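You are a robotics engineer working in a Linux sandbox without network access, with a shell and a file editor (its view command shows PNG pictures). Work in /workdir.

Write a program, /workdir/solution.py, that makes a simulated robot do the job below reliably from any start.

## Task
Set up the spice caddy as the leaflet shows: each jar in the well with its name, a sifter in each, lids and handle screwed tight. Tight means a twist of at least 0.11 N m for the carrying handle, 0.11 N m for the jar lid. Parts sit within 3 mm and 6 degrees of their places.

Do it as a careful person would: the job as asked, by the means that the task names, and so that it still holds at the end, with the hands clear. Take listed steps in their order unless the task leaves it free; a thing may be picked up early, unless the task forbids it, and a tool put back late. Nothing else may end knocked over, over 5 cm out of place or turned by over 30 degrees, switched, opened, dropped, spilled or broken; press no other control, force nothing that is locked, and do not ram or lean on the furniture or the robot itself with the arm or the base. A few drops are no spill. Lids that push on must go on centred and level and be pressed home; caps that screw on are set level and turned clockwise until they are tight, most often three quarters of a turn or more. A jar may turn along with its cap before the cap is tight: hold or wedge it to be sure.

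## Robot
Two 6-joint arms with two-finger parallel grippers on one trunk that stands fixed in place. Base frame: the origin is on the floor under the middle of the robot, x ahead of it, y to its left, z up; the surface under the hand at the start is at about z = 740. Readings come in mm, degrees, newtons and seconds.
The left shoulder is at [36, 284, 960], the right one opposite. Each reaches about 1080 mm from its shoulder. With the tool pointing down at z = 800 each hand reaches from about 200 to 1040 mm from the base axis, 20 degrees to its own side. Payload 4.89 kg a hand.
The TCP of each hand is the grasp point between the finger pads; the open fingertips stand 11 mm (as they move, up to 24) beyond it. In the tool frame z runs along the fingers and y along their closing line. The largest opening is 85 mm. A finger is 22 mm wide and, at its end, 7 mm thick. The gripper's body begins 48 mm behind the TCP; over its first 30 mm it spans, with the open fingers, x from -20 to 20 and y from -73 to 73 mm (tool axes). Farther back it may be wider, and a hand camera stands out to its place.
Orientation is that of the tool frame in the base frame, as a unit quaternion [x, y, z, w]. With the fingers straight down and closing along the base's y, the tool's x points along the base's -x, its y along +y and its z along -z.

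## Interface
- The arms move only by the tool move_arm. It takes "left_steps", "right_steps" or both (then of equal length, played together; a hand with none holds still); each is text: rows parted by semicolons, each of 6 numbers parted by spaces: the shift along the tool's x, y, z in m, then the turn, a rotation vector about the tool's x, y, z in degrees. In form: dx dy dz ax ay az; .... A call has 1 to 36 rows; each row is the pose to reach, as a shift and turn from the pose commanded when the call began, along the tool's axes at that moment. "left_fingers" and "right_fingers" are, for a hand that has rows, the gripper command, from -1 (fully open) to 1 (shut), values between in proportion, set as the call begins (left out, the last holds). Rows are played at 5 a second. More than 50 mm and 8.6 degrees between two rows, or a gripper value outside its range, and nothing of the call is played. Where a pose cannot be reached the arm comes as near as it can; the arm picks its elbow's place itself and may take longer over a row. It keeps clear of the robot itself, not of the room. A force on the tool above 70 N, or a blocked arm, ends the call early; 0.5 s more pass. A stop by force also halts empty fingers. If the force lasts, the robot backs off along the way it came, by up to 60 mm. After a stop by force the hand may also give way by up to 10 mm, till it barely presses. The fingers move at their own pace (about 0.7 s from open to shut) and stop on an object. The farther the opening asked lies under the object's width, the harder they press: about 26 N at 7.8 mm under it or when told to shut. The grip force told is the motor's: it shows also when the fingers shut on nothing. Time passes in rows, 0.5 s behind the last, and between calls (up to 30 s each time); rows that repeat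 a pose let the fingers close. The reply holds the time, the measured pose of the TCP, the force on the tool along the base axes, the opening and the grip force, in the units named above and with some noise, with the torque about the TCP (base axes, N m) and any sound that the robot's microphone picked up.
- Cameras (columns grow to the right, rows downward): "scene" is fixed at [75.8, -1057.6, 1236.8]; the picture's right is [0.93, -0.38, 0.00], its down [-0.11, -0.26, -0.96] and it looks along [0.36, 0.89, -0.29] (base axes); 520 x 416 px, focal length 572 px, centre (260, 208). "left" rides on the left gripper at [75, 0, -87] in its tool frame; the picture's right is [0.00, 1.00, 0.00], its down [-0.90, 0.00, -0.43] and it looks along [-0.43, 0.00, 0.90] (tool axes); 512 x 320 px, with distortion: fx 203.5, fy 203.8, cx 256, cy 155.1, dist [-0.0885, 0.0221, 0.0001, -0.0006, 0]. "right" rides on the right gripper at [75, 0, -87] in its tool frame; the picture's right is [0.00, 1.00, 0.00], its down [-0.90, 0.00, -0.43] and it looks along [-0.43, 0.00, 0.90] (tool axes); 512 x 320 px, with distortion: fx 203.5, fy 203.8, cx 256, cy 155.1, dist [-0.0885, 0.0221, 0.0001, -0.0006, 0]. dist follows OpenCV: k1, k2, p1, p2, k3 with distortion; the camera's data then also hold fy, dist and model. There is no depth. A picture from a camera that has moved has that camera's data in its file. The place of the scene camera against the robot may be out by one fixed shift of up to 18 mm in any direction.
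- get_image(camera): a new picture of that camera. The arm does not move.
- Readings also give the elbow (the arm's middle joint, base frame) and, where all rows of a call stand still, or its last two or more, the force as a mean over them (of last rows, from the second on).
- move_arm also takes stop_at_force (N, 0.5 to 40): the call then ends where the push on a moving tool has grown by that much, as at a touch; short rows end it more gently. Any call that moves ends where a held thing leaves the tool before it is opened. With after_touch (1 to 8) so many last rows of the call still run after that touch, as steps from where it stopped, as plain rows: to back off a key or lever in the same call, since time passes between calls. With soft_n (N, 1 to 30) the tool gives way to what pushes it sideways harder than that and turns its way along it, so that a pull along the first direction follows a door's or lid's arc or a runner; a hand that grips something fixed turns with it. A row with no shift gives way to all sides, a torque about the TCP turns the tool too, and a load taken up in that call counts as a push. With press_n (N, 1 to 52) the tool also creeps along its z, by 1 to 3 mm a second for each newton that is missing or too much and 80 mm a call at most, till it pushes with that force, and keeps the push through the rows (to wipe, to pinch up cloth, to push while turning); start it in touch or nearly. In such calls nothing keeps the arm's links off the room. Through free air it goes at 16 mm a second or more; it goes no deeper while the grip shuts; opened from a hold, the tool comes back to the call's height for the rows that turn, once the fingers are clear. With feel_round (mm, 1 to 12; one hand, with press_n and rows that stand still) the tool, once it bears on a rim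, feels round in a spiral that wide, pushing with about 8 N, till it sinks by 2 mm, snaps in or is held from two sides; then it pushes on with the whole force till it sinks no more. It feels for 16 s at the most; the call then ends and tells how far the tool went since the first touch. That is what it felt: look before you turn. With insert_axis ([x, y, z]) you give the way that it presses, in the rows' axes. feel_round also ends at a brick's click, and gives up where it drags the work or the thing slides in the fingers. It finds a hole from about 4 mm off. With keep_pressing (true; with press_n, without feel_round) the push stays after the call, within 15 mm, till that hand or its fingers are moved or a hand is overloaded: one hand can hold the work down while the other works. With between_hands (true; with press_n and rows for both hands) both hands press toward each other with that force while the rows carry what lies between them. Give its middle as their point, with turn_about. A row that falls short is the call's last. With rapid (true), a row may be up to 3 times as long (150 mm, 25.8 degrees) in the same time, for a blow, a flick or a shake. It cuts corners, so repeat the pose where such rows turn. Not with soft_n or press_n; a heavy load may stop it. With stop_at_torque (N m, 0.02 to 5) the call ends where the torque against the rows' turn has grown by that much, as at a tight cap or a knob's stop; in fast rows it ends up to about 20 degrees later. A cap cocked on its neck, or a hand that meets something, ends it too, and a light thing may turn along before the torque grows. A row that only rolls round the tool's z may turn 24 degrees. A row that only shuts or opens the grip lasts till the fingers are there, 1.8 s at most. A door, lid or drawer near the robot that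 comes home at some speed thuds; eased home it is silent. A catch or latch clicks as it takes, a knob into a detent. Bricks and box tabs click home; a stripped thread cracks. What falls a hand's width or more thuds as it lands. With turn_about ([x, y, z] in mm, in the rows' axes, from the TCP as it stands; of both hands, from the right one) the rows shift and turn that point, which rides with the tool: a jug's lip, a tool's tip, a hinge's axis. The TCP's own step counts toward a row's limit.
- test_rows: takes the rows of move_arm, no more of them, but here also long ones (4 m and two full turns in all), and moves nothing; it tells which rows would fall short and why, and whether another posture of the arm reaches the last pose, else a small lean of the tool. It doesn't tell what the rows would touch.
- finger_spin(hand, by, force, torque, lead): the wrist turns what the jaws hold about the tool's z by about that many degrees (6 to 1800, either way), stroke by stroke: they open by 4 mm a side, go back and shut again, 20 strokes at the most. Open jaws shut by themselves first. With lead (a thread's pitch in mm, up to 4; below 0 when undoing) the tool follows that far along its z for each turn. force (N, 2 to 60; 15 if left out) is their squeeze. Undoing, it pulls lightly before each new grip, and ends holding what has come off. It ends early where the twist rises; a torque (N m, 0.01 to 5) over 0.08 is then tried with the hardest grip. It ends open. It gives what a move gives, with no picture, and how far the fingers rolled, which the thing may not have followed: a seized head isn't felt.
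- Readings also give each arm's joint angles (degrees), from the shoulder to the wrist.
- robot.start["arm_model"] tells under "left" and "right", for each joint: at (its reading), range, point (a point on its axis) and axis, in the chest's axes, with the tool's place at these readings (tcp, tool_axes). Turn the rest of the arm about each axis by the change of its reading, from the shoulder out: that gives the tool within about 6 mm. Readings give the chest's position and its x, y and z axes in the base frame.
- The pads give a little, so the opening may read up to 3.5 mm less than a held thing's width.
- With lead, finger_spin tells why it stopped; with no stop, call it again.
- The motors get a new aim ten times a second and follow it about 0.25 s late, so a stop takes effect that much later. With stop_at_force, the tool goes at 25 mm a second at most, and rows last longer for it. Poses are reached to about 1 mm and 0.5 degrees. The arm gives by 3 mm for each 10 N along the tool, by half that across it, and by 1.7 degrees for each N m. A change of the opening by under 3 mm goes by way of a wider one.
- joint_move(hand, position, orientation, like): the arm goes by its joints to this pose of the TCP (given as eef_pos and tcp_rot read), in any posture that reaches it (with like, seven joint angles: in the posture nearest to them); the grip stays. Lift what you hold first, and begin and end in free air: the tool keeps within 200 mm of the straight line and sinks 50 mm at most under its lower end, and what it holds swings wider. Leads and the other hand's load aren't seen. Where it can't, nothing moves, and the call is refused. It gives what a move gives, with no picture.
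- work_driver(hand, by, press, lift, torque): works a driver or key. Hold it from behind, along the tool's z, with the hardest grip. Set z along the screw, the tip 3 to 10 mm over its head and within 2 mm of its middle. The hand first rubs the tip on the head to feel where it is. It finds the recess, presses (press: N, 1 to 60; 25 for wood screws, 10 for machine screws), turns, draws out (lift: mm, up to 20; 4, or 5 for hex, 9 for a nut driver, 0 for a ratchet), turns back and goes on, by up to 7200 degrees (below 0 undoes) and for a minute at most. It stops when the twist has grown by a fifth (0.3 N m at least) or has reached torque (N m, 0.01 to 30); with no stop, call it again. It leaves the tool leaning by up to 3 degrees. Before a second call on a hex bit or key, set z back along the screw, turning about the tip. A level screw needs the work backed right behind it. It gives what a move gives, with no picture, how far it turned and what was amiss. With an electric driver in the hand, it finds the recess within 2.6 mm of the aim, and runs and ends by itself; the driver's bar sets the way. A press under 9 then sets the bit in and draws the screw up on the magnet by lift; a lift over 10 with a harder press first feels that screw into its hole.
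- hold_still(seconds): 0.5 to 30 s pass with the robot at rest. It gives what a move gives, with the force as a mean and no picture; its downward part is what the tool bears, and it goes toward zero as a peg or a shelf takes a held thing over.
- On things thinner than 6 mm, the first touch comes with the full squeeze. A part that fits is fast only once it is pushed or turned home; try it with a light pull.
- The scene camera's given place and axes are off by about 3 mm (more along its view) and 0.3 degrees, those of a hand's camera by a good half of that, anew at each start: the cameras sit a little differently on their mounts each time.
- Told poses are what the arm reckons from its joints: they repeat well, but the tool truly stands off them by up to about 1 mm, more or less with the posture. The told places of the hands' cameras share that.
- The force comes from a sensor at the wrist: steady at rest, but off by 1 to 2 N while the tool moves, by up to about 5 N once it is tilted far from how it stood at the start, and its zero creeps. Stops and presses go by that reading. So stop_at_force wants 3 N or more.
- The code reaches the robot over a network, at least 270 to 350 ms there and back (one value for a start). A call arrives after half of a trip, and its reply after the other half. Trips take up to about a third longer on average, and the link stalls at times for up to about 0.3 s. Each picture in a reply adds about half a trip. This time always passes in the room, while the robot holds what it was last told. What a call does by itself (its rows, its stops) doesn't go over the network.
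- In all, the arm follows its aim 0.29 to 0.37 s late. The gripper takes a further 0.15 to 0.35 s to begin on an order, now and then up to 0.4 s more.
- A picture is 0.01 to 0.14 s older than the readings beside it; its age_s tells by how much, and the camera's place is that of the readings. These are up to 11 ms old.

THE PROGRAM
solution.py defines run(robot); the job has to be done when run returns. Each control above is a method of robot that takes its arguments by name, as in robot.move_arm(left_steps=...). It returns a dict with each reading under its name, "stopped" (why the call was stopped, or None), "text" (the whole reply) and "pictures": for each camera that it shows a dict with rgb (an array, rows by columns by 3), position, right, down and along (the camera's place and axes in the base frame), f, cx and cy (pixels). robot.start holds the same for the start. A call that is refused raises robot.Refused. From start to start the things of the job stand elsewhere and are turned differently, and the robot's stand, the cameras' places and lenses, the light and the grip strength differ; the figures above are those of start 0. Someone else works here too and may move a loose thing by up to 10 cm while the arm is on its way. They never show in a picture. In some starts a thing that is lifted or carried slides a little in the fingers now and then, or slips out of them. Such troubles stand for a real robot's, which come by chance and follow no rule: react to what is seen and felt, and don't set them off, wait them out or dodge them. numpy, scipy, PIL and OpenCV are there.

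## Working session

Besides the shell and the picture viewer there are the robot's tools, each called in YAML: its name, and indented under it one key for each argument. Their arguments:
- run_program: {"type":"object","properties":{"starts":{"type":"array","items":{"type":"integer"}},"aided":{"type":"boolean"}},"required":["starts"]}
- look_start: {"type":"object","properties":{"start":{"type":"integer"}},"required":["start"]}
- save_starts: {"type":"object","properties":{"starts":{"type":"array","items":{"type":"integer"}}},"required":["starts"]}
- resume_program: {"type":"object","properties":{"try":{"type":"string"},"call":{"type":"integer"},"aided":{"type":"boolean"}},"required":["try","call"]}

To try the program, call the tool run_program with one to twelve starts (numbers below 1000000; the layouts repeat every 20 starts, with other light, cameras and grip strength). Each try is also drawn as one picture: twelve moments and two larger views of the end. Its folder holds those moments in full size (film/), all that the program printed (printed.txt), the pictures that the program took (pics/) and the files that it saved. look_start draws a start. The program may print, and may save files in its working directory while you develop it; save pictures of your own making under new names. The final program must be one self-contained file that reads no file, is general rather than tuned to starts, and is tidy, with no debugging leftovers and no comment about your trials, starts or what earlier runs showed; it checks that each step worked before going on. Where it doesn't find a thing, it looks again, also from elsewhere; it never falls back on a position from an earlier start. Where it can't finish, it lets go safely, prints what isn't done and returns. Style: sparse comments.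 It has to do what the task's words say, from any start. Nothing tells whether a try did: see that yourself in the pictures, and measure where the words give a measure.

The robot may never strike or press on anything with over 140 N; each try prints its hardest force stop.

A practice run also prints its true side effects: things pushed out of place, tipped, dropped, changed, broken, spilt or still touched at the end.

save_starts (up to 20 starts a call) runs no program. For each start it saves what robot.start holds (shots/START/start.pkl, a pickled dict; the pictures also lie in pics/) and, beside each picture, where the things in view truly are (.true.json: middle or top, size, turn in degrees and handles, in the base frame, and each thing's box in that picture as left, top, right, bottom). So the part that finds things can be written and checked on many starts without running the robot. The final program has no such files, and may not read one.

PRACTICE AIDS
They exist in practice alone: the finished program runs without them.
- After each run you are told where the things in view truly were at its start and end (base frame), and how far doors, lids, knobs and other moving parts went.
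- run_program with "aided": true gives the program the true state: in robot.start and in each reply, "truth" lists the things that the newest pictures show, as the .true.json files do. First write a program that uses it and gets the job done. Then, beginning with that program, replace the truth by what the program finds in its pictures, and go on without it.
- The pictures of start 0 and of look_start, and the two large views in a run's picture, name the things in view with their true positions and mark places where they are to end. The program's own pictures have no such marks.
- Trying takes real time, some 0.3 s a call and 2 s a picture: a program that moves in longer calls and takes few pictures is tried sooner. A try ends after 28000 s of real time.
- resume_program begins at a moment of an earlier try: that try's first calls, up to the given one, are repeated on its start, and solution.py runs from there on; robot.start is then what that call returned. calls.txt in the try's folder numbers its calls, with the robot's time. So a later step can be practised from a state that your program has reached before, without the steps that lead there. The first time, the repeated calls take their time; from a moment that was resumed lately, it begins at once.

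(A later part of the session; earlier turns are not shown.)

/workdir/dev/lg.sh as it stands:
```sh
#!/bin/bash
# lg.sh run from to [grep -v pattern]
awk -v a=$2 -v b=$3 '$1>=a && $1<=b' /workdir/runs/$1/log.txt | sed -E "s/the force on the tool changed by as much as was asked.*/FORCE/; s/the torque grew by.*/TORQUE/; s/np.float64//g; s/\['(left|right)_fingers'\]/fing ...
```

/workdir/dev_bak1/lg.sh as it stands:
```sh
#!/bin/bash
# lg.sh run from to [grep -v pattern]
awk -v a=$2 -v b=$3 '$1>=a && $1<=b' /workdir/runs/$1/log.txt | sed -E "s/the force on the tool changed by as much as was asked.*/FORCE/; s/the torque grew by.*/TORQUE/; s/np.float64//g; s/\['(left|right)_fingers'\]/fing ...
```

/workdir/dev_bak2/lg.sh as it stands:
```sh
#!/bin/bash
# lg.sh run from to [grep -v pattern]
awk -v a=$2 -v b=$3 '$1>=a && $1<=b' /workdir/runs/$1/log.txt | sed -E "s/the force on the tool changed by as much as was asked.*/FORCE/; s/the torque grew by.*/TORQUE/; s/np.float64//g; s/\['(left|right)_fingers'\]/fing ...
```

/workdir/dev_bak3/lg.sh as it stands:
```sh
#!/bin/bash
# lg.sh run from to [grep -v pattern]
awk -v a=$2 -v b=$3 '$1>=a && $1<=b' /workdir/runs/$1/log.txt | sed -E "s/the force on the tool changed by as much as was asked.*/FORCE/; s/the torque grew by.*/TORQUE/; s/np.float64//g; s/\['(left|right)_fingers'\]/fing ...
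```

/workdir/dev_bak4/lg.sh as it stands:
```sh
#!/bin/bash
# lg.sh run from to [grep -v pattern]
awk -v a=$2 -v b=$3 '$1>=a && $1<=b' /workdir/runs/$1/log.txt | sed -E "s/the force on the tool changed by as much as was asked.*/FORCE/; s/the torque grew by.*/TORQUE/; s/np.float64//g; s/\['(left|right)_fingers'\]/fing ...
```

run_program:
  starts: [1,2,3,5,7,10,13,16,18,19]
  aided: true

```text
start 1: the program ran to its end; ended at 1399 s after 607 calls; force stops 0; side effects: none; picture: runs/026_start1/film.png
truly, at the start (base frame, mm): spice caddy middle [625.0, 75.0, 775.0], turned -90.0 degrees; paprika jar middle [657.0, 367.0, 802.0], turned -167.0 degrees; sifter insert middle [703.0, 427.0, 759.0], turned -101.0 degrees; chives jar middle [635.0, -131.0, 802.0], turned -127.0 degrees; sifter insert middle [770.0, 382.0, 759.0], turned -50.0 degrees; garlic jar middle [598.0, 287.0, 802.0], turned 18.0 degrees; sifter insert middle [614.0, 475.0, 747.0], turned 50.0 degrees; pepper jar middle [475.0, 44.0, 762.0], turned 168.0 degrees; sifter insert middle [790.0, 142.0, 759.0], turned 33.0 degrees; carrying handle middle [880.0, -191.0, 815.0], turned -66.0 degrees; jar lid middle [587.0, -308.0, 752.0], turned 135.0 degrees; jar lid middle [559.0, -197.0, 764.0], turned 178.0 degrees; jar lid middle [697.0, -298.0, 760.0], turned -147.0 degrees; jar lid middle [809.0, -94.0, 764.0], turned -97.0 degrees; short walnut board middle [685.0, 75.0, 752.0], turned -90.0 degrees; spice caddy leaflet middle [962.0, 71.0, 873.0], turned -90.0 degrees
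truly, at the end (base frame, mm): spice caddy middle [627.0, 75.0, 775.0], turned -90.0 degrees; paprika jar middle [627.0, 201.0, 812.0], turned 179.0 degrees; chives jar middle [627.0, 127.0, 812.0], turned 89.0 degrees; garlic jar middle [627.0, 23.0, 812.0], turned 89.0 degrees; pepper jar middle [627.0, -51.0, 812.0], turned -91.0 degrees; carrying handle middle [627.0, 75.0, 863.0], turned -66.0 degrees; jar lid middle [627.0, 201.0, 861.0], turned 160.0 degrees; jar lid middle [627.0, 127.0, 861.0], turned -177.0 degrees; jar lid middle [627.0, -51.0, 861.0], turned -127.0 degrees; jar lid middle [627.0, 23.0, 861.0], turned -97.0 degrees
Setback: the handle slipped out of the fingers.
Setback: the garlic jar slipped out of the fingers.
Setback: the sifter slipped out of the fingers.
Setback: the sifter slipped out of the fingers.
Setback: the lid slipped out of the fingers.
Setback: the lid slipped out of the fingers.
Setback: the lid slipped out of the fingers.
Setback: the lid does not sit well in the fingers.
The spice caddy is set up.

start 2: the program ran to its end; ended at 328 s after 153 calls; force stops 0; side effects: none; picture: runs/026_start2/film.png
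truly, at the start (base frame, mm): spice caddy middle [516.0, 30.0, 771.0], turned 19.0 degrees; paprika jar middle [780.0, 245.0, 802.0], turned 50.0 degrees; sifter insert middle [530.0, 340.0, 750.0], turned 159.0 degrees; chives jar middle [792.0, -184.0, 802.0], turned 164.0 degrees; sifter insert middle [608.0, 290.0, 759.0], turned 91.0 degrees; garlic jar middle [805.0, 171.0, 802.0], turned 1.0 degrees; sifter insert middle [756.0, 383.0, 759.0], turned -165.0 degrees; pepper jar middle [745.0, 70.0, 802.0], turned -90.0 degrees; sifter insert middle [626.0, 406.0, 747.0], turned -161.0 degrees; carrying handle middle [764.0, -5.0, 827.0], turned 109.0 degrees; jar lid middle [510.0, -259.0, 752.0], turned -130.0 degrees; jar lid middle [846.0, -255.0, 758.0], turned 23.0 degrees; jar lid middle [673.0, -366.0, 752.0], turned -2.0 degrees; jar lid middle [618.0, -299.0, 764.0], turned 26.0 degrees; short walnut board middle [685.0, 25.0, 752.0], turned -90.0 degrees
truly, at the end (base frame, mm): spice caddy middle [516.0, 30.0, 771.0], turned 19.0 degrees; paprika jar middle [780.0, 245.0, 802.0], turned 50.0 degrees; sifter insert middle [530.0, 340.0, 750.0], turned 159.0 degrees; chives jar middle [792.0, -184.0, 802.0], turned 164.0 degrees; sifter insert middle [608.0, 290.0, 759.0], turned 91.0 degrees; garlic jar middle [805.0, 171.0, 802.0], turned 1.0 degrees; sifter insert middle [756.0, 383.0, 759.0], turned -165.0 degrees; pepper jar middle [745.0, 70.0, 802.0], turned -90.0 degrees; sifter insert middle [626.0, 406.0, 747.0], turned -161.0 degrees; carrying handle middle [473.0, -44.0, 776.0], turned 128.0 degrees; jar lid middle [510.0, -259.0, 752.0], turned -130.0 degrees; jar lid middle [846.0, -255.0, 758.0], turned 23.0 degrees; jar lid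 middle [673.0, -366.0, 752.0], turned -2.0 degrees; jar lid middle [618.0, -299.0, 764.0], turned 26.0 degrees
Setback: the handle slipped out of the fingers.
Setback: the handle could not be reached.
Setback: the handle could not be reached.
Setback: the handle could not be reached.
Setback: the handle could not be reached.
Setback: the handle could not be reached.
Setback: the handle could not be reached.
Not done: set the handle on its stud; tighten the handle; put the garlic jar in its well; put the chives jar in its well; put the pepper jar in its well; put the paprika jar in its well; put a sifter in the garlic jar; put a sifter in the chives jar; put a sifter in the pepper jar; put a sifter in the paprika jar; set a lid on the garlic jar; set a lid on the pepper jar; tighten the lid of the garlic jar; tighten the lid of the pepper jar; set a lid on the chives jar; set a lid on the paprika jar; tighten the lid of the chives jar; tighten the lid of the paprika jar.

start 3: the program ran to its end; ended at 1168 s after 605 calls; force stops 0; side effects: none; picture: runs/026_start3/film.png
truly, at the start (base frame, mm): spice caddy middle [544.0, -36.0, 772.0], turned 175.0 degrees; paprika jar middle [771.0, 183.0, 802.0], turned -9.0 degrees; sifter insert middle [750.0, 285.0, 759.0], turned 26.0 degrees; chives jar middle [806.0, -146.0, 802.0], turned -105.0 degrees; sifter insert middle [581.0, 297.0, 759.0], turned -179.0 degrees; garlic jar middle [579.0, 117.0, 802.0], turned 75.0 degrees; sifter insert middle [511.0, 122.0, 747.0], turned 160.0 degrees; pepper jar middle [625.0, -144.0, 802.0], turned -127.0 degrees; sifter insert middle [616.0, 357.0, 747.0], turned -114.0 degrees; carrying handle middle [515.0, -164.0, 815.0], turned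 -64.0 degrees; jar lid middle [668.0, -410.0, 752.0], turned 27.0 degrees; jar lid middle [705.0, -177.0, 764.0], turned -166.0 degrees; jar lid middle [513.0, -255.0, 752.0], turned -35.0 degrees; jar lid middle [525.0, -335.0, 758.0], turned -105.0 degrees; short walnut board middle [685.0, -25.0, 752.0], turned -90.0 degrees
truly, at the end (base frame, mm): spice caddy middle [543.0, -34.0, 772.0], turned 174.0 degrees; paprika jar middle [666.0, -45.0, 816.0], turned -96.0 degrees; sifter insert middle [412.0, -21.0, 852.0], turned -58.0 degrees; chives jar middle [592.0, -39.0, 812.0], turned 84.0 degrees; sifter insert middle [589.0, -38.0, 863.0], turned -55.0 degrees; garlic jar middle [489.0, -28.0, 806.0], turned 84.0 degrees; sifter insert middle [486.0, -27.0, 857.0], turned 158.0 degrees; pepper jar middle [415.0, -21.0, 802.0], turned -95.0 degrees; sifter insert middle [446.0, -27.0, 797.0], turned 76.0 degrees; carrying handle middle [538.0, -34.0, 860.0], turned 53.0 degrees; jar lid middle [668.0, -410.0, 752.0], turned 27.0 degrees; jar lid middle [706.0, -177.0, 764.0], turned -166.0 degrees; jar lid middle [513.0, -255.0, 752.0], turned -35.0 degrees; jar lid middle [525.0, -335.0, 758.0], turned -105.0 degrees
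Setback: the handle slipped out of the fingers.
Setback: the garlic jar slipped out of the fingers.
Setback: the sifter slipped out of the fingers.
Setback: the sifter slipped out of the fingers.
Setback: the sifter could not be reached.
Setback: the sifter could not be reached.
Setback: the sifter does not sit well in the fingers.
Setback: a sifter sits there already.
Setback: the sifter could not be reached.
Setback: the sifter could not be reached.
Setback: the sifter could not be reached.
Setback: the sifter could not be reached.
Setback: the sifter could not be reached.
Setback: the sifter could not be reached.
Setback: the sifter could not be reached.
Not done: put a sifter in the paprika jar; set a lid on the garlic jar; set a lid on the pepper jar; tighten the lid of the garlic jar; tighten the lid of the pepper jar; set a lid on the chives jar; set a lid on the paprika jar; tighten the lid of the chives jar; tighten the lid of the paprika jar.

start 5: the program ran to its end; ended at 1041 s after 510 calls; force stops 0; side effects: none; picture: runs/026_start5/film.png
truly, at the start (base frame, mm): spice caddy middle [575.0, 75.0, 775.0], turned -90.0 degrees; paprika jar middle [740.0, -98.0, 802.0], turned -110.0 degrees; sifter insert middle [485.0, 110.0, 753.0], turned -59.0 degrees; chives jar middle [394.0, -229.0, 762.0], turned -103.0 degrees; sifter insert middle [485.0, 231.0, 753.0], turned -95.0 degrees; garlic jar middle [729.0, 290.0, 802.0], turned 134.0 degrees; sifter insert middle [567.0, 290.0, 759.0], turned 81.0 degrees; pepper jar middle [556.0, -173.0, 802.0], turned 176.0 degrees; sifter insert middle [647.0, 473.0, 747.0], turned 146.0 degrees; carrying handle middle [740.0, -362.0, 753.0], turned 177.0 degrees; jar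 lid middle [578.0, -305.0, 758.0], turned 178.0 degrees; jar lid middle [801.0, -215.0, 752.0], turned 143.0 degrees; jar lid middle [684.0, 71.0, 764.0], turned 70.0 degrees; jar lid middle [481.0, -31.0, 759.0], turned 23.0 degrees; short walnut board middle [635.0, 75.0, 752.0], turned -90.0 degrees; spice caddy leaflet middle [906.0, 141.0, 873.0], turned -93.0 degrees
truly, at the end (base frame, mm): spice caddy middle [575.0, 75.0, 775.0], turned -90.0 degrees; paprika jar middle [576.0, 201.0, 812.0], turned -92.0 degrees; chives jar middle [575.0, 127.0, 812.0], turned -92.0 degrees; garlic jar middle [575.0, 24.0, 812.0], turned 178.0 degrees; pepper jar middle [576.0, -51.0, 812.0], turned 180.0 degrees; carrying handle middle [575.0, 75.0, 863.0], turned 153.0 degrees; jar lid middle [575.0, 127.0, 861.0], turned 97.0 degrees; jar lid middle [576.0, -51.0, 861.0], turned 73.0 degrees; jar lid middle [575.0, 24.0, 861.0], turned -17.0 degrees; jar lid middle [576.0, 201.0, 861.0], turned -116.0 degrees
Setback: the handle slipped out of the fingers.
Setback: the garlic jar slipped out of the fingers.
Setback: the sifter slipped out of the fingers.
Setback: the sifter slipped out of the fingers.
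Setback: a sifter sits there already.
Setback: the lid slipped out of the fingers.
Setback: the lid slipped out of the fingers.
The spice caddy is set up.

start 7: the program ran to its end; ended at 2271 s after 1145 calls; force stops 0; side effects: caddy lid2 on the floor; picture: runs/026_start7/film.png
truly, at the start (base frame, mm): spice caddy middle [540.0, 51.0, 772.0], turned -146.0 degrees; paprika jar middle [922.0, -220.0, 762.0], turned -163.0 degrees; sifter insert middle [520.0, 232.0, 747.0], turned -145.0 degrees; chives jar middle [805.0, 98.0, 802.0], turned 117.0 degrees; sifter insert middle [677.0, 282.0, 759.0], turned 79.0 degrees; garlic jar middle [636.0, 500.0, 762.0], turned -90.0 degrees; sifter insert middle [533.0, 417.0, 753.0], turned -119.0 degrees; pepper jar middle [620.0, 273.0, 802.0], turned -178.0 degrees; sifter insert middle [536.0, 307.0, 754.0], turned 96.0 degrees; carrying handle middle [551.0, -110.0, 827.0], turned 111.0 degrees; jar lid middle [709.0, -301.0, 759.0], turned 80.0 degrees; jar lid middle [601.0, -175.0, 764.0], turned 159.0 degrees; jar lid middle [766.0, -226.0, 764.0], turned 144.0 degrees; jar lid middle [639.0, -251.0, 764.0], turned -174.0 degrees; short walnut board middle [685.0, 75.0, 752.0], turned -90.0 degrees; spice caddy leaflet middle [961.0, 28.0, 873.0], turned -90.0 degrees
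truly, at the end (base frame, mm): spice caddy middle [539.0, 52.0, 772.0], turned -147.0 degrees; paprika jar middle [641.0, 122.0, 815.0], turned 123.0 degrees; chives jar middle [580.0, 80.0, 811.0], turned -57.0 degrees; garlic jar middle [493.0, 24.0, 806.0], turned 122.0 degrees; pepper jar middle [431.0, -16.0, 802.0], turned -148.0 degrees; sifter insert middle [637.0, 122.0, 866.0], turned -47.0 degrees; carrying handle middle [534.0, 52.0, 860.0], turned -133.0 degrees; jar lid middle [577.0, 80.0, 864.0], turned -13.0 degrees; jar lid middle [490.0, 24.0, 855.0], turned 87.0 degrees; jar lid middle [178.0, 284.0, 12.0], turned -9.0 degrees; jar lid middle [428.0, -16.0, 851.0], turned 175.0 degrees
Setback: the handle slipped out of the fingers.
Setback: the pepper jar does not go in.
Setback: the paprika jar slipped out of the fingers.
Setback: the sifter slipped out of the fingers.
Setback: the sifter slipped out of the fingers.
Setback: the sifter slipped out of the fingers.
Setback: the lid slipped out of the fingers.
Setback: the lid slipped out of the fingers.
Setback: the lid is not where it was.
Setback: the lid does not stay in one place.
Setback: the lid was not found.
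Setback: the lid is not where it was.
Setback: the lid was not found.
Setback: the lid was not found.
Setback: the lid was not found.
Not done: set a lid on the paprika jar; tighten the lid of the chives jar; tighten the lid of the paprika jar.

start 10: the program ran to its end; ended at 1082 s after 522 calls; force stops 0; side effects: none; picture: runs/026_start10/film.png
truly, at the start (base frame, mm): spice caddy middle [625.0, -25.0, 775.0], turned -90.0 degrees; paprika jar middle [470.0, 117.0, 762.0], turned -9.0 degrees; sifter insert middle [765.0, 89.0, 759.0], turned 26.0 degrees; chives jar middle [466.0, 48.0, 762.0], turned -49.0 degrees; sifter insert middle [765.0, 232.0, 759.0], turned -148.0 degrees; garlic jar middle [794.0, -146.0, 802.0], turned 2.0 degrees; sifter insert middle [513.0, 152.0, 747.0], turned -142.0 degrees; pepper jar middle [645.0, 257.0, 802.0], turned -34.0 degrees; sifter insert middle [535.0, 218.0, 753.0], turned -118.0 degrees; carrying handle middle [464.0, -136.0, 753.0], turned 84.0 degrees; jar lid middle [553.0, -248.0, 764.0], turned 45.0 degrees; jar lid middle [521.0, -342.0, 752.0], turned -16.0 degrees; jar lid middle [652.0, -398.0, 760.0], turned -152.0 degrees; jar lid middle [841.0, -353.0, 759.0], turned -126.0 degrees; short walnut board middle [685.0, -25.0, 752.0], turned -90.0 degrees
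truly, at the end (base frame, mm): spice caddy middle [627.0, -25.0, 775.0], turned -90.0 degrees; paprika jar middle [628.0, 101.0, 812.0], turned 88.0 degrees; chives jar middle [627.0, 27.0, 812.0], turned 88.0 degrees; garlic jar middle [626.0, -77.0, 812.0], turned 88.0 degrees; pepper jar middle [627.0, -151.0, 812.0], turned -1.0 degrees; carrying handle middle [627.0, -25.0, 863.0], turned 21.0 degrees; jar lid middle [626.0, -77.0, 861.0], turned 32.0 degrees; jar lid middle [627.0, -151.0, 861.0], turned -88.0 degrees; jar lid middle [628.0, 101.0, 861.0], turned 166.0 degrees; jar lid middle [627.0, 27.0, 861.0], turned 62.0 degrees
Setback: the sifter slipped out of the fingers.
Setback: the sifter slipped out of the fingers.
Setback: the lid slipped out of the fingers.
Setback: the lid slipped out of the fingers.
The spice caddy is set up.

start 13: the program ran to its end; ended at 1546 s after 715 calls; force stops 0; side effects: none; picture: runs/026_start13/film.png
truly, at the start (base frame, mm): spice caddy middle [486.0, 94.0, 772.0], turned 48.0 degrees; paprika jar middle [812.0, -172.0, 790.0], turned -46.0 degrees; sifter insert middle [694.0, 79.0, 759.0], turned 168.0 degrees; chives jar middle [684.0, 154.0, 802.0], turned -137.0 degrees; sifter insert middle [648.0, 347.0, 759.0], turned 132.0 degrees; garlic jar middle [670.0, 229.0, 802.0], turned -147.0 degrees; sifter insert middle [483.0, 394.0, 754.0], turned 52.0 degrees; pepper jar middle [748.0, 353.0, 802.0], turned -21.0 degrees; sifter insert middle [566.0, 426.0, 759.0], turned -156.0 degrees; carrying handle middle [599.0, -113.0, 827.0], turned -91.0 degrees; jar lid middle [487.0, -235.0, 759.0], turned 65.0 degrees; jar lid middle [687.0, -272.0, 758.0], turned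 154.0 degrees; jar lid middle [746.0, -17.0, 764.0], turned 44.0 degrees; jar lid middle [538.0, -160.0, 764.0], turned -73.0 degrees; short walnut board middle [635.0, 107.0, 752.0], turned -89.0 degrees
truly, at the end (base frame, mm): spice caddy middle [485.0, 95.0, 772.0], turned 48.0 degrees; paprika jar middle [812.0, -172.0, 790.0], turned -46.0 degrees; sifter insert middle [694.0, 79.0, 759.0], turned 168.0 degrees; chives jar middle [684.0, 154.0, 802.0], turned -137.0 degrees; sifter insert middle [648.0, 347.0, 759.0], turned 132.0 degrees; garlic jar middle [512.0, 142.0, 824.0], turned 138.0 degrees; sifter insert middle [482.0, 394.0, 754.0], turned 51.0 degrees; pepper jar middle [748.0, 353.0, 802.0], turned -21.0 degrees; sifter insert middle [566.0, 426.0, 759.0], turned -156.0 degrees; carrying handle middle [479.0, 95.0, 859.0], turned -149.0 degrees; jar lid middle [487.0, -235.0, 759.0], turned 65.0 degrees; jar lid middle [687.0, -272.0, 758.0], turned 154.0 degrees; jar lid middle [746.0, -17.0, 764.0], turned 44.0 degrees; jar lid middle [538.0, -160.0, 764.0], turned -73.0 degrees
Setback: the garlic jar slipped out of the fingers.
Setback: the garlic jar was not found.
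Setback: the garlic jar was not found.
Setback: the garlic jar was not found.
Setback: the garlic jar was not found.
Setback: the garlic jar was not found.
Setback: the garlic jar was not found.
Not done: put the garlic jar in its well; put the chives jar in its well; put the pepper jar in its well; put the paprika jar in its well; put a sifter in the garlic jar; put a sifter in the chives jar; put a sifter in the pepper jar; put a sifter in the paprika jar; set a lid on the garlic jar; set a lid on the pepper jar; tighten the lid of the garlic jar; tighten the lid of the pepper jar; set a lid on the chives jar; set a lid on the paprika jar; tighten the lid of the chives jar; tighten the lid of the paprika jar.

start 16: the program ran to its end; ended at 1513 s after 680 calls; force stops 0; side effects: caddy sifter2 on the floor; picture: runs/026_start16/film.png
truly, at the start (base frame, mm): spice caddy middle [475.0, 30.0, 771.0], turned 176.0 degrees; paprika jar middle [737.0, 90.0, 802.0], turned 79.0 degrees; sifter insert middle [695.0, 237.0, 759.0], turned 91.0 degrees; chives jar middle [546.0, -412.0, 790.0], turned 89.0 degrees; sifter insert middle [500.0, 214.0, 759.0], turned -115.0 degrees; garlic jar middle [701.0, 153.0, 802.0], turned -96.0 degrees; sifter insert middle [499.0, 344.0, 754.0], turned -132.0 degrees; pepper jar middle [461.0, -109.0, 790.0], turned 41.0 degrees; sifter insert middle [558.0, 125.0, 759.0], turned 34.0 degrees; carrying handle middle [816.0, -283.0, 815.0], turned 60.0 degrees; jar lid middle [571.0, -308.0, 764.0], turned 171.0 degrees; jar lid middle [696.0, -358.0, 764.0], turned 134.0 degrees; jar lid middle [699.0, -15.0, 764.0], turned 52.0 degrees; jar lid middle [608.0, -133.0, 764.0], turned 107.0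 degrees; short walnut board middle [635.0, -25.0, 752.0], turned -90.0 degrees
truly, at the end (base frame, mm): spice caddy middle [474.0, 29.0, 771.0], turned 176.0 degrees; paprika jar middle [597.0, 21.0, 814.0], turned -4.0 degrees; sifter insert middle [418.0, 35.0, 859.0], turned 67.0 degrees; chives jar middle [523.0, 27.0, 810.0], turned -94.0 degrees; sifter insert middle [520.0, 27.0, 861.0], turned 91.0 degrees; garlic jar middle [421.0, 33.0, 805.0], turned -3.0 degrees; pepper jar middle [347.0, 37.0, 801.0], turned 87.0 degrees; sifter insert middle [343.0, 37.0, 852.0], turned -15.0 degrees; carrying handle middle [470.0, 29.0, 859.0], turned 138.0 degrees; jar lid middle [571.0, -308.0, 764.0], turned 171.0 degrees; jar lid middle [696.0, -358.0, 764.0], turned 134.0 degrees; jar lid middle [699.0, -15.0, 764.0], turned 52.0 degrees; jar lid middle [608.0, -133.0, 764.0], turned 107.0 degrees
Setback: the handle slipped out of the fingers.
Setback: the garlic jar slipped out of the fingers.
Setback: the sifter slipped out of the fingers.
Setback: the sifter slipped out of the fingers.
Setback: the sifter slipped out of the fingers.
Setback: the sifter was not found.
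Setback: the sifter was not found.
Setback: the sifter was not gripped squarely.
Setback: the sifter was not gripped squarely.
Setback: the sifter was not found.
Setback: the sifter was not found.
Not done: put a sifter in the paprika jar; set a lid on the garlic jar; set a lid on the pepper jar; tighten the lid of the garlic jar; tighten the lid of the pepper jar; set a lid on the chives jar; set a lid on the paprika jar; tighten the lid of the chives jar; tighten the lid of the paprika jar.

start 18: the program ran to its end; ended at 1131 s after 502 calls; force stops 0; side effects: none; picture: runs/026_start18/film.png
truly, at the start (base frame, mm): spice caddy middle [675.0, 125.0, 775.0], turned -90.0 degrees; paprika jar middle [854.0, -71.0, 802.0], turned 133.0 degrees; sifter insert middle [757.0, 130.0, 759.0], turned 98.0 degrees; chives jar middle [821.0, 146.0, 802.0], turned -9.0 degrees; sifter insert middle [843.0, 394.0, 759.0], turned -156.0 degrees; garlic jar middle [502.0, 402.0, 762.0], turned 176.0 degrees; sifter insert middle [635.0, 510.0, 747.0], turned -151.0 degrees; pepper jar middle [786.0, 223.0, 802.0], turned 71.0 degrees; sifter insert middle [627.0, 426.0, 759.0], turned 29.0 degrees; carrying handle middle [687.0, -68.0, 827.0], turned 96.0 degrees; jar lid middle [564.0, -40.0, 752.0], turned -174.0 degrees; jar lid middle [577.0, -178.0, 758.0], turned 40.0 degrees; jar lid middle [782.0, 39.0, 764.0], turned -167.0 degrees; jar lid middle [768.0, -205.0, 764.0], turned -136.0 degrees; short walnut board middle [735.0, 125.0, 752.0], turned -90.0 degrees
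truly, at the end (base frame, mm): spice caddy middle [676.0, 125.0, 775.0], turned -90.0 degrees; paprika jar middle [675.0, 251.0, 812.0], turned 179.0 degrees; chives jar middle [675.0, 177.0, 812.0], turned -91.0 degrees; garlic jar middle [676.0, 73.0, 812.0], turned 179.0 degrees; pepper jar middle [677.0, -1.0, 812.0], turned 90.0 degrees; carrying handle middle [676.0, 125.0, 863.0], turned 76.0 degrees; jar lid middle [676.0, 73.0, 861.0], turned -171.0 degrees; jar lid middle [675.0, 251.0, 861.0], turned -100.0 degrees; jar lid middle [677.0, -1.0, 861.0], turned 58.0 degrees; jar lid middle [675.0, 177.0, 861.0], turned 53.0 degrees
Setback: the handle slipped out of the fingers.
Setback: the garlic jar slipped out of the fingers.
Setback: the sifter slipped out of the fingers.
Setback: the sifter slipped out of the fingers.
Setback: the lid slipped out of the fingers.
Setback: the lid slipped out of the fingers.
The spice caddy is set up.

start 19: the program ran to its end; ended at 1106 s after 531 calls; force stops 0; side effects: none; picture: runs/026_start19/film.png
truly, at the start (base frame, mm): spice caddy middle [545.0, -32.0, 773.0], turned 144.0 degrees; paprika jar middle [745.0, -70.0, 802.0], turned -90.0 degrees; sifter insert middle [571.0, 195.0, 759.0], turned -113.0 degrees; chives jar middle [767.0, -141.0, 802.0], turned -14.0 degrees; sifter insert middle [556.0, 297.0, 759.0], turned 71.0 degrees; garlic jar middle [779.0, 98.0, 802.0], turned 21.0 degrees; sifter insert middle [683.0, 139.0, 759.0], turned -115.0 degrees; pepper jar middle [699.0, 437.0, 762.0], turned -158.0 degrees; sifter insert middle [795.0, 189.0, 759.0], turned -161.0 degrees; carrying handle middle [761.0, -248.0, 827.0], turned -147.0 degrees; jar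 lid middle [556.0, -246.0, 764.0], turned 1.0 degrees; jar lid middle [533.0, -322.0, 760.0], turned 90.0 degrees; jar lid middle [598.0, -416.0, 752.0], turned 1.0 degrees; jar lid middle [806.0, 3.0, 764.0], turned -77.0 degrees; short walnut board middle [685.0, -25.0, 752.0], turned -90.0 degrees
truly, at the end (base frame, mm): spice caddy middle [543.0, -32.0, 772.0], turned 143.0 degrees; paprika jar middle [641.0, -108.0, 815.0], turned -38.0 degrees; chives jar middle [581.0, -64.0, 811.0], turned 52.0 degrees; garlic jar middle [498.0, -2.0, 806.0], turned -38.0 degrees; pepper jar middle [440.0, 42.0, 802.0], turned -127.0 degrees; carrying handle middle [537.0, -32.0, 860.0], turned -99.0 degrees; jar lid middle [495.0, -2.0, 855.0], turned -133.0 degrees; jar lid middle [578.0, -64.0, 860.0], turned 119.0 degrees; jar lid middle [638.0, -108.0, 864.0], turned -145.0 degrees; jar lid middle [437.0, 42.0, 851.0], turned -133.0 degrees
Setback: the handle slipped out of the fingers.
Setback: the garlic jar slipped out of the fingers.
Setback: the sifter slipped out of the fingers.
Setback: the sifter slipped out of the fingers.
Setback: the lid slipped out of the fingers.
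Setback: the lid slipped out of the fingers.
Setback: the lid does not sit well in the fingers.
The spice caddy is set up.
```

```bash
cd /workdir; for s in 1 7 16; do echo == $s; grep -E "INJECT|SETBACK|TRUE inspect|caught" runs/026_start$s/log.txt | sed -E 's/ +/ /g' | cut -c1-150; done; echo; grep -h "caught" runs/026*/log.txt | awk '{print $NF-$(NF-1)}' | sort -n | tail -8
```

```text
== 1
 60 INJECT drop handle 32.094571323129735 [ 0.3 -1.2]
 65 SETBACK the handle slipped out of the fingers
 203 INJECT drop jar 39.98588502147978 [-0.1 1.4]
 208 SETBACK the garlic jar slipped out of the fingers
 386 INJECT drop sifter 21.872816794921054 [1.1 3.0]
 391 SETBACK the sifter slipped out of the fingers
 427 INJECT drop sifter 29.131368176712574 [1.7 0.7]
 432 SETBACK the sifter slipped out of the fingers
 531 INJECT drop lid 39.93733134543882 [-1.1 -0.8]
 536 SETBACK the lid slipped out of the fingers
 553 TRUE inspect lid [627.0, 27.0, 871.0] err [ 2.2 0.7 -1.3] tilt 15.1/19 yaw 0.9/-38
 610 INJECT slide lid 5
 617 caught? lid 0.51 0.32
 643 SETBACK the lid slipped out of the fingers
 664 TRUE inspect lid [596.0, -212.0, 764.0] err [ 1.4 -1.1 -0.0] tilt 0.0/180 yaw 0.0/-144
 716 INJECT drop lid 32.019046908317236 [-2.9 0.4]
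 723 SETBACK the lid slipped out of the fingers
 744 TRUE inspect lid [617.0, -51.0, 873.0] err [-0.6 -0.7 -1.9] tilt 9.5/38 yaw -0.8/-100
 772 SETBACK the lid does not sit well in the fingers
 827 TRUE inspect lid [760.0, -48.0, 764.0] err [ 1.1 -1.2 0.0] tilt 0.0/0 yaw 100.0/-7
 1154 caught? lid 0.62 0.41
 1160 caught? lid 0.60 0.39
 1167 caught? lid 0.59 0.43
 1174 caught? lid 0.61 0.41
 1180 caught? lid 0.60 0.38
 1187 caught? lid 0.59 0.40
 1193 caught? lid 0.56 0.40
 1200 caught? lid 0.62 0.39
== 7
 59 INJECT drop handle 25.858901059111993 [ 0.6 -0.0]
 64 SETBACK the handle slipped out of the fingers
 348 SETBACK the pepper jar does not go in
 377 TRUE inspect pepper jar [419.0, -165.0, 790.0] err [ 0.1 0.5 -0.0] tilt 0.0/0 yaw 28.8/120
 511 SETBACK the paprika jar slipped out of the fingers
 520 TRUE inspect paprika jar [892.0, -391.0, 762.0] err [-0.3 0.0 -0.0] tilt 90.0/90 yaw -7.9/-2
 647 INJECT drop sifter 27.801952470781828 [-0.3 -0.2]
 651 SETBACK the sifter slipped out of the fingers
 684 INJECT drop sifter 27.034008580103535 [ 1.3 -0.4]
 689 SETBACK the sifter slipped out of the fingers
 746 SETBACK the sifter slipped out of the fingers
 770 TRUE inspect sifter [684.0, 242.0, 759.0] err [-0.5 -1.2 -0.0] tilt 0.0/0 yaw 0.0/10
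 846 INJECT drop lid 34.26699260102562 [-0.2 -1.4]
 851 SETBACK the lid slipped out of the fingers
 895 INJECT drop lid 23.655299119093677 [-0.1 -0.2]
 900 SETBACK the lid slipped out of the fingers
 941 INJECT slide lid 5
 949 caught? lid 0.41 0.35
 954 caught? lid 0.39 0.32
 960 caught? lid 0.38 0.27
 966 caught? lid 0.40 0.31
 972 caught? lid 0.39 0.28
 978 caught? lid 0.41 0.34
 984 caught? lid 0.38 0.31
 990 caught? lid 0.39 0.30
 995 caught? lid 0.38 0.28
 1001 caught? lid 0.44 0.33
 1007 caught? lid 0.43 0.34
 1012 caught? lid 0.38 0.29
 1216 caught? lid 0.45 0.37
 1303 TRUE inspect lid [428.0, -16.0, 851.0] err [ -20.2 -534.9 -93.2] tilt 89.7/3 yaw 164.7/175
 1322 TRUE inspect lid [428.0, -16.0, 851.0] err [ -21.6 -535.0 -93.2] tilt 89.7/3 yaw 164.9/175
 1340 TRUE inspect lid [428.0, -16.0, 851.0] err [ -22.5 -535.1 -93.2] tilt 89.7/3 yaw 164.9/175
 1360 TRUE inspect lid [428.0, -16.0, 851.0] err [ -22.5 -534.9 -93.2] tilt 89.7/3 yaw 165.0/175
 1380 TRUE inspect lid [428.0, -16.0, 851.0] err [ -22.6 -535.0 -93.2] tilt 89.7/3 yaw 165.1/175
 1400 TRUE inspect lid [428.0, -16.0, 851.0] err [ -22.9 -535.1 -93.2] tilt 89.7/3 yaw 164.9/175
 1420 SETBACK the lid is not where it was
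 1498 TRUE inspect lid [428.0, -16.0, 851.0] err [ -20.3 -535.1 -99.4] tilt 90.1/3 yaw 176.5/175
 1517 TRUE inspect lid [428.0, -16.0, 851.0] err [ -21.3 -535.1 -99.4] tilt 90.1/3 yaw 176.6/175
 1536 TRUE inspect lid [428.0, -16.0, 851.0] err [ -22.0 -535.3 -99.4] tilt 90.1/3 yaw 176.5/175
 1554 TRUE inspect lid [428.0, -16.0, 851.0] err [ -21.6 -535.1 -99.4] tilt 90.1/3 yaw 176.4/175
 1573 TRUE inspect lid [428.0, -16.0, 851.0] err [ -21.6 -535.2 -99.4] tilt 90.1/3 yaw 176.4/175
 1592 TRUE inspect lid [428.0, -16.0, 851.0] err [ -21.5 -535.0 -99.4] tilt 90.1/3 yaw 176.3/175
 1609 TRUE inspect lid [428.0, -16.0, 851.0] err [ -21.4 -535.0 -99.4] tilt 90.1/3 yaw 176.5/175
 1609 SETBACK the lid does not stay in one place
 1728 SETBACK the lid was not found
 1805 TRUE inspect lid [428.0, -16.0, 851.0] err [ -20.1 -535.1 -93.3] tilt 90.0/3 yaw -179.6/175
 1822 TRUE inspect lid [428.0, -16.0, 851.0] err [ -23.2 -535.1 -93.3] tilt 90.0/3 yaw -179.1/175
 1841 TRUE inspect lid [428.0, -16.0, 851.0] err [ -21.9 -535.2 -93.3] tilt 90.0/3 yaw -179.1/175
 1860 TRUE inspect lid [428.0, -16.0, 851.0] err [ -22.6 -535.1 -93.3] tilt 90.0/3 yaw -179.5/175
 1878 TRUE inspect lid [428.0, -16.0, 851.0] err [ -22.7 -535.0 -93.3] tilt 90.0/3 yaw -179.3/175
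 1897 TRUE inspect lid [428.0, -16.0, 851.0] err [ -22.9 -535.0 -93.3] tilt 90.0/3 yaw -179.1/175
 1915 SETBACK the lid is not where it was
 2034 SETBACK the lid was not found
 2149 SETBACK the lid was not found
 2265 SETBACK the lid was not found
== 16
 60 INJECT drop handle 18.80308930572982 [0.5 0.8]
 65 SETBACK the handle slipped out of the fingers
 209 INJECT drop jar 48.879370785054306 [ 0.3 -2.4]
 214 SETBACK the garlic jar slipped out of the fingers
 344 INJECT drop sifter 26.3342435401182 [0.5 0.5]
 349 SETBACK the sifter slipped out of the fingers
 383 INJECT drop sifter 29.34104735480778 [1.5 0.6]
 388 SETBACK the sifter slipped out of the fingers
 476 SETBACK the sifter slipped out of the fingers
 755 SETBACK the sifter was not found
 1003 SETBACK the sifter was not found
 1109 TRUE inspect sifter [520.0, 27.0, 861.0] err [ -68.7 -673.0 -103.8] tilt 90.0/3 yaw 38.3/91
 1128 TRUE inspect sifter [520.0, 27.0, 861.0] err [ -77.5 -672.9 -103.8] tilt 90.0/3 yaw 144.3/91
 1145 SETBACK the sifter was not gripped squarely
 1155 TRUE inspect sifter [520.0, 27.0, 861.0] err [ -78.4 -673.1 -103.8] tilt 90.0/3 yaw 89.0/91
 1172 SETBACK the sifter was not gripped squarely
 1334 SETBACK the sifter was not found
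 1506 SETBACK the sifter was not found

-0.06
-0.06
-0.06
-0.06
-0.05
-0.05
0.19
0.21
```

```bash
cd /workdir; dev/lg.sh 026_start2 60 330 "fing|stop_at| force |pic |seated" 190 | head -50; echo; dev/lg.sh 026_start13 150 520 "fing|stop_at| force |pic |turned|torque|TRUE seated" 190 | grep -A40 INJECT | head -60
```

```text
 63 STEP set the handle on its stud
 77 track_caddy [-0.7 -3.2 -0.7] [-0.2 -0.3 -0.2] 0.75 1387
 77 locate handle 0.21 0.27 [-0.9 -0.5 0.0 475.3 -47.6 753.7] [-0.8 -0.5 -0.0 473.4 -44.4 760.6]
 77 TRUE inspect handle [473.0, -44.0, 776.0] err [2.3 -3.6 -22.3] tilt 88.0/107 yaw 169.8/128
 77 STEP set the handle on its stud
 77 SETBACK the handle could not be reached
 77 STEP set the handle on its stud
 98 track_caddy [2.1 2.6 0.7] [-0.3 -0.6 0.1] 0.80 1325
 98 locate handle 0.10 0.30 False [-0.8 -0.6 -0.2 472.3 -38.5 773.1]
 98 TRUE inspect handle [473.0, -44.0, 776.0] err [-0.7 5.5 -2.9] tilt 104.2/107 yaw 50.5/128
 98 STEP set the handle on its stud
 98 SETBACK the handle could not be reached
 98 STEP set the handle on its stud
 98 STEP set the handle on its stud
 125 find_caddy [515.3 29.2 785.6] 0.71 3539
 125 found [('caddy', [515, 29, 786], 3), ('pepper jar', [744, 69, 802], 0), ('garlic jar', [804, 170, 802], 0), ('chives jar', [793, -183, 802], 0), ('paprika jar', [779, 244, 802], 0), ('s
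 166 find_caddy [514.8 28.9 785.2] 0.68 3277
 166 found [('caddy', [515, 29, 785], 3), ('pepper jar', [744, 69, 802], 0), ('garlic jar', [804, 170, 802], 0), ('chives jar', [794, -183, 802], 0), ('paprika jar', [779, 244, 802], 0), ('s
 192 track_caddy [-0.2 -0.4 -2.1] [-0.4 -0.2 -0.0] 0.75 1410
 192 locate handle 0.24 0.30 [-0.9 -0.5 0.0 475.9 -47.6 753.5] [-0.8 -0.6 -0.1 472.6 -43.1 762.7]
 192 TRUE inspect handle [473.0, -44.0, 776.0] err [2.9 -3.6 -22.5] tilt 87.6/107 yaw -167.1/128
 192 STEP set the handle on its stud
 192 SETBACK the handle could not be reached
 192 STEP set the handle on its stud
 212 track_caddy [2.1 2.6 1.0] [-0.1 -0.4 0.1] 0.80 1330
 212 locate handle 0.10 0.32 False [-0.8 -0.6 -0.2 472.7 -38.7 771.6]
 212 TRUE inspect handle [473.0, -44.0, 776.0] err [-0.3 5.3 -4.4] tilt 102.6/107 yaw -10.7/128
 212 STEP set the handle on its stud
 212 SETBACK the handle could not be reached
 212 STEP set the handle on its stud
 225 track_caddy [-0.0 0.1 -0.4] [0.0 -0.1 0.0] 0.81 1263
 225 locate handle 0.30 0.31 [-0.8 -0.6 -0.2 472.5 -38.3 771.6] [-0.8 -0.6 -0.2 472.9 -38.8 770.6]
 225 TRUE inspect handle [473.0, -44.0, 776.0] err [-0.5 5.7 -4.4] tilt 102.6/107 yaw -10.6/128
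 225 STEP set the handle on its stud
 225 SETBACK the handle could not be reached
 225 STEP set the handle on its stud
 225 STEP set the handle on its stud
 252 find_caddy [515.3 29.2 785.6] 0.70 3539
 252 found [('caddy', [515, 29, 786], 3), ('pepper jar', [744, 69, 802], 0), ('garlic jar', [804, 170, 802], 0), ('chives jar', [794, -183, 802], 0), ('paprika jar', [779, 244, 802], 0), ('s
 290 find_caddy [514.8 29.0 785.3] 0.69 3263
 290 found [('caddy', [515, 29, 785], 3), ('pepper jar', [744, 69, 802], 0), ('garlic jar', [804, 170, 802], 0), ('chives jar', [794, -183, 802], 0), ('paprika jar', [779, 244, 802], 0), ('s
 316 track_caddy [-0.1 -0.6 -2.0] [-0.3 -0.2 0.0] 0.75 1407
 316 locate handle 0.24 0.29 [-0.9 -0.5 0.1 475.9 -47.6 753.5] [-0.8 -0.6 -0.1 472.2 -42.9 766.0]
 316 TRUE inspect handle [473.0, -44.0, 776.0] err [2.9 -3.6 -22.5] tilt 86.2/107 yaw -160.8/128
 316 STEP set the handle on its stud
 316 SETBACK the handle could not be reached

 186 INJECT drop jar 47.763446133151774 [-2.8 0.4]
 190 STEP put the garlic jar in its well
 202 track_caddy [1.1 1.6 0.8] [-2.1 -1.5 -0.2] 0.60 1660
 202 seated garlic jar [0.2 0.9 -0.4] [0.0 -0.0 -0.1] 0.13
 202 seated garlic jar [0.7 0.7 0.0] [-0.0 0.0 0.2] 0.22
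 202 seated garlic jar [0.2 -0.6 0.2] [0.0 0.0 0.1] 0.07
 202 seated garlic jar [-1.1 -0.0 -0.5] [-0.0 0.0 0.1] 0.19
 202 seated garlic jar [1.3 -0.8 0.4] [0.0 0.0 -0.1] 0.20
 202 seated garlic jar [0.3 -1.1 0.3] [0.1 0.0 0.0] 0.13
 202 seated garlic jar [0.3 1.6 -1.1] [-0.0 0.0 -0.1] 0.22
 202 seated garlic jar [-0.7 -0.2 0.9] [0.0 -0.0 0.1] 0.08
 202 seated garlic jar [-0.0 0.5 -0.1] [-0.0 0.0 -0.0] 0.23
 202 seated garlic jar [1.7 1.3 -1.5] [0.0 0.0 0.1] 0.15
 202 seated garlic jar [0.2 0.3 -0.4] [0.0 0.0 -0.0] 0.11
 202 seated garlic jar [1.7 0.5 -0.9] [-0.0 -0.0 0.1] 0.17
 202 locate garlic jar 0.07 0.01 False [0.1 0.1 -1.0 643.1 158.4 857.4]
 202 STEP put the garlic jar in its well
 233 find_caddy [483.2 96.0 785.2] 0.60 3900
 233 found [('caddy', [483, 96, 785], 4), ('pepper jar', [747, 354, 802], 0), ('chives jar', [683, 155, 802], 0), ('paprika jar', [811, -171, 790], 0), ('sifter', [693, 80, 759], 0), ('sifte
 271 find_caddy [483.3 96.1 784.8] 0.60 3519
 271 found [('caddy', [483, 96, 785], 4), ('pepper jar', [747, 354, 802], 0), ('chives jar', [683, 155, 802], 0), ('paprika jar', [811, -171, 790], 0), ('sifter', [693, 80, 759], 0), ('sifte
 294 track_caddy [0.4 -0.1 -1.4] [0.2 -0.0 0.1] 0.64 1648
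 294 seated garlic jar [0.0 -0.0 -0.0] [0.0 0.0 0.0] 0.00
 294 seated garlic jar [-0.5 0.3 -0.6] [0.0 -0.0 -0.0] 0.14
 294 seated garlic jar [0.1 -0.3 0.2] [-0.0 0.0 0.1] 0.06
 294 seated garlic jar [-0.1 0.1 -0.1] [0.0 -0.0 -0.0] 0.10
 294 seated garlic jar [-1.3 -1.4 0.3] [0.0 -0.0 0.0] 0.16
 294 seated garlic jar [-0.0 -0.8 -0.0] [-0.0 -0.0 0.3] 0.18
 294 seated garlic jar [0.2 -0.2 0.5] [0.0 0.0 0.1] 0.15
 294 seated garlic jar [-1.0 0.6 -0.3] [-0.0 -0.1 0.1] 0.25
 294 seated garlic jar [-0.3 0.1 -0.1] [-0.0 -0.0 0.1] 0.14
 294 seated garlic jar [-0.3 -1.1 0.8] [0.0 -0.0 0.0] 0.24
 294 seated garlic jar [1.3 -0.1 -0.3] [0.0 -0.0 0.0] 0.21
 294 seated garlic jar [-1.3 -0.0 -0.3] [0.0 -0.1 -0.0] 0.22
 294 locate garlic jar 0.07 0.01 False [0.8 0.5 -0.3 583.0 134.9 925.8]
 309 track_caddy [-0.1 -0.4 -0.2] [0.0 -0.1 0.0] 0.61 1561
 309 seated garlic jar [-0.3 1.2 -1.0] [0.0 -0.0 -0.1] 0.13
 309 seated garlic jar [0.0 0.7 -0.3] [0.0 0.0 -0.0] 0.26
 309 seated garlic jar [-0.2 -1.1 -0.2] [0.0 -0.0 0.2] 0.06
 309 seated garlic jar [-1.1 0.0 -0.3] [-0.0 0.0 0.2] 0.21
 309 seated garlic jar [1.4 -1.1 0.3] [-0.0 0.0 0.1] 0.23
```

```bash
cd /workdir; dev/lg.sh 026_start16 455 500 "pic |seated" 210 | head -30; echo; dev/lg.sh 026_start7 490 525 "pic |seated" 210 | head -30; echo; grep "found \[" runs/026_start7/log.txt | sed -E 's/ +/ /g' | cut -c1-700 | head -4; grep -E "forget" runs/026_start7/log.txt; cat dev/x_drop.py | head -50
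```

```text
 457 left force [423.7 334.2 767.0] F [-0.1 0.0 2.2] Tz -0.010 w 34.3 31.8 ["9 : FORCE
 457 put_aside sifter [420.0 352.0 747.0] [-0.0 -0.0 1.0] left 5.0
 458 left fing [423.7 334.1 767.0] F [0.0 0.0 1.7] Tz 0.020 w 59.1 0.1 
 460 plan_pick sifter left -62 61.0 tilt 0
 465 left fing [420.0 350.7 827.0] F [0.4 -0.6 0.2] Tz 0.000 w 61.6 0.1 
 465 track sifter [1.0 -4.7 0.0] 0.29
 465 TRUE pick sifter [421.0, 347.0, 747.0] err [-0.0 0.3 0.0] tilt 0.0/0 yaw 100.0/-114
 465 side sifter 0.44
 469 left force [421.7 347.0 770.2] F [0.3 -0.4 0.5] Tz 0.000 w 61.6 0.1 
 471 left fing [421.8 347.0 770.3] F [0.3 -0.6 0.6] Tz 0.000 w 34.3 31.5 
 472 plan_place sifter clear 19.2
 476 left [] [490.8 212.8 886.9] F [0.4 -0.5 0.1] Tz 0.010 w 0.0 26.0 ['heard: thud', '10 : the held thing left the tool; the commanded pose is now the measured one']
 476 SETBACK the sifter slipped out of the fingers
 476 STEP put a sifter in the paprika jar
 479 left force [489.6 213.5 937.9] F [0.3 -0.4 -0.1] Tz -0.010 w 0.0 25.6 ['heard: thud']
 485 left ['stop_at_force', 'left_fingers'] [430.9 213.3 1029.7] F [0.4 -0.8 0.0] Tz -0.010 w 85.0 0.1 
 491 left ['stop_at_force', 'left_fingers'] [510.9 282.9 1029.6] F [-0.1 -0.5 0.5] Tz 0.000 w 85.0 0.0 
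 498 left ['stop_at_force', 'left_fingers'] [510.7 141.7 1028.9] F [-0.1 -0.4 0.1] Tz 0.000 w 85.0 0.1 
 498 track_caddy [0.7 0.2 0.6] [-0.8 -0.4 0.1] 0.51 2972
 498 locate sifter 0.10 0.00 False [0.0 -0.3 1.0 512.0 234.4 753.5]
 498 STEP put a sifter in the paprika jar

 490 grip paprika jar [-0.2 -0.0 0.2] [-0.0 0.1 -0.0] ['0.39', '0.42']
 490 TRUE held paprika jar [840.0, -387.0, 824.0] err [-0.3 -0.3 1.4] tilt 0.4/1 yaw -0.2/0
 494 right force [825.8 -388.5 796.3] F [0.7 1.3 3.7] Tz -0.110 w 43.9 29.1 ["9 : FORCE
 494 put_aside paprika jar [840.0 -388.0 790.0] [-0.0 -0.0 1.0] left 6.8
 496 right fing [825.8 -388.4 796.3] F [0.6 1.9 3.1] Tz -0.160 w 68.1 0.0 
 498 plan_pick paprika jar right -62 70.0 tilt 0
 501 right fing [841.0 -388.1 911.4] F [-0.2 0.1 0.5] Tz 0.020 w 69.9 0.0 
 501 track paprika jar [0.9 -0.6 -0.0] 0.21
 501 TRUE pick paprika jar [841.0, -388.0, 790.0] err [-0.1 -0.6 0.0] tilt 0.0/0 yaw -0.3/0
 506 right force [841.4 -388.2 833.3] F [-0.3 -0.2 0.8] Tz 0.020 w 69.9 0.0 
 509 right fing [841.5 -388.2 833.7] F [-0.3 0.2 0.7] Tz 0.030 w 43.9 28.7 
 511 SETBACK the paprika jar slipped out of the fingers
 511 STEP put the paprika jar in its well
 515 right fing [780.7 -388.2 1029.6] F [0.0 -0.4 0.4] Tz 0.010 w 84.8 0.1 
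 518 right fing [860.4 -318.3 1028.8] F [-0.4 -0.2 0.1] Tz 0.030 w 84.8 0.0 
 520 right fing [861.3 -458.8 1029.1] F [-0.5 -0.1 0.0] Tz 0.010 w 84.8 0.1 
 520 locate paprika jar 0.14 0.15 [1.0 -0.0 0.0 891.7 -391.0 762.0] [1.0 -0.0 0.0 892.1 -390.5 760.9]
 520 TRUE inspect paprika jar [892.0, -391.0, 762.0] err [-0.3 0.0 -0.0] tilt 90.0/90 yaw -7.9/-2
 520 STEP put the paprika jar in its well
 520 plan_pick paprika jar right 47 70.0 tilt 90

 18 found [('caddy', [539, 51, 785], 3), ('pepper jar', [620, 273, 802], 0), ('garlic jar', [635, 499, 762], 90), ('chives jar', [805, 98, 802], 0), ('paprika jar', [922, -219, 762], 90), ('handle', [551, -110, 827], 0), ('sifter', [677, 281, 759], 0), ('sifter', [520, 231, 747], 0), ('sifter', [537, 306, 754], 37), ('sifter', [533, 416, 753], 31), ('lid', [710, -301, 757], 19), ('lid', [766, -226, 764], 0), ('lid', [639, -251, 764], 0), ('lid', [602, -175, 764], 0)] missing []
 1253 found [('caddy', [538, 52, 784], 3)] missing ['lid']
 1284 found [('caddy', [538, 52, 784], 3)] missing ['lid']
 1444 found [('caddy', [538, 52, 784], 3)] missing ['lid']
NM={'handle':'carrying handle','lid':'jar lid','sifter':'sifter insert'}
def run(robot):
    import pickle
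    DEBUG['on']=True
    job=Job(robot);w=job.world;rng=np.random.default_rng(int(abs(robot.start['left_eef_pos'][0])*10)+int(robot.start['pictures']['left']['rgb'].sum()%1000))
    cases=[];gone=[]
    def drop(choices,jar):
        for _ in range(4):
            part=min((p for p in choices if p.seat is None and p.pose is not None and p not in gone),key=job.awkwardness)
            hand=job.pick(part)
            if angle_between(hand.grip[:3,2],-UP)<5: break
            job.put_aside(hand)
        lookout = UP * (WAY_IN[part.kind] + {"handle": 25, "jar": 25, "sifter": 45, "lid": 78}[part.kind])
        goal=w.caddy.pose @ shifted(job.plan_place(hand, job.seat_for(part, jar)), lookout) @ inverse(hand.grip)
        stops=job.route(hand,goal)
        poses=[p for a,b in zip((hand.pose,*stops),stops) for p in hand.line_to(a,b,25)]
        k=int(rng.choice([0,0,0,1,2,3,4,6]));poses=poses[:max(len(poses)-k,1)]
        hand.move(*poses)
        hand.held=None;hand.set_fingers(85);gone.append(part)
        at=hand.pose[:3,3].copy();n0=len(DEBUG['shots']);t=None
        def truth():
            for s in DEBUG['shots'][n0:][::-1]:
                for t in s['truth'] or []:
                    if t['name']==NM.get(part.name,part.name) and not any(p.name==part.name and np.linalg.norm(p.centre-t['centre'])<12 for p in w.known()): return t
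        job.look_about(hand,at);t=truth()
        if t and np.linalg.norm((at-t['centre'])[:2])>70: job.look_about(hand,np.array(t['centre']));t=truth()
        note('DROP',part.name,k,'from',apply(inverse(w.caddy.pose),at),'to',t and apply(inverse(w.caddy.pose),t['centre']),t and (t['centre'],t['tilt']))
        cases.append(dict(part=w.parts.index(part),at=at,shots=(n0,len(DEBUG['shots'])),truth=t,caddy=w.caddy.pose,state=[(p.pose,p.seat) for p in w.parts]))
        if t: part.pose=pose_of(t['centre'],turn(UP*t['yaw'])@turn((0,t['tilt'],0)))
    def attempt(f,*a):
        for _ in range(2):
            try: job.in_work=None;return f(*a)
            except (Problem,ValueError,TypeError) as e:
                note('SETBACK',e)
                try: job.recover()
                except Problem as e: note('SETBACK2',e)
    try:
        job.find([w.handle])
        jars=sorted(w.jars,key=lambda j:abs(WELLS[j.spice]))
        mode=rng.random()
        if mode<.15:
            attempt(drop,[w.handle],None)
        else:
            attempt(job.fit_in,[w.handle]);attempt(job.tighten,[w.handle])
        if mode<.33:
            for j in jars[::-1]: attempt(drop,[j],j)
        else:
            for j in jars: attempt(job.fit_in,[j],j)
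            has=[]
            for i in rng.permutation(4)[:2]: attempt(job.fit_in,w.sifters,jars[i]);has.append(jars[i])
```

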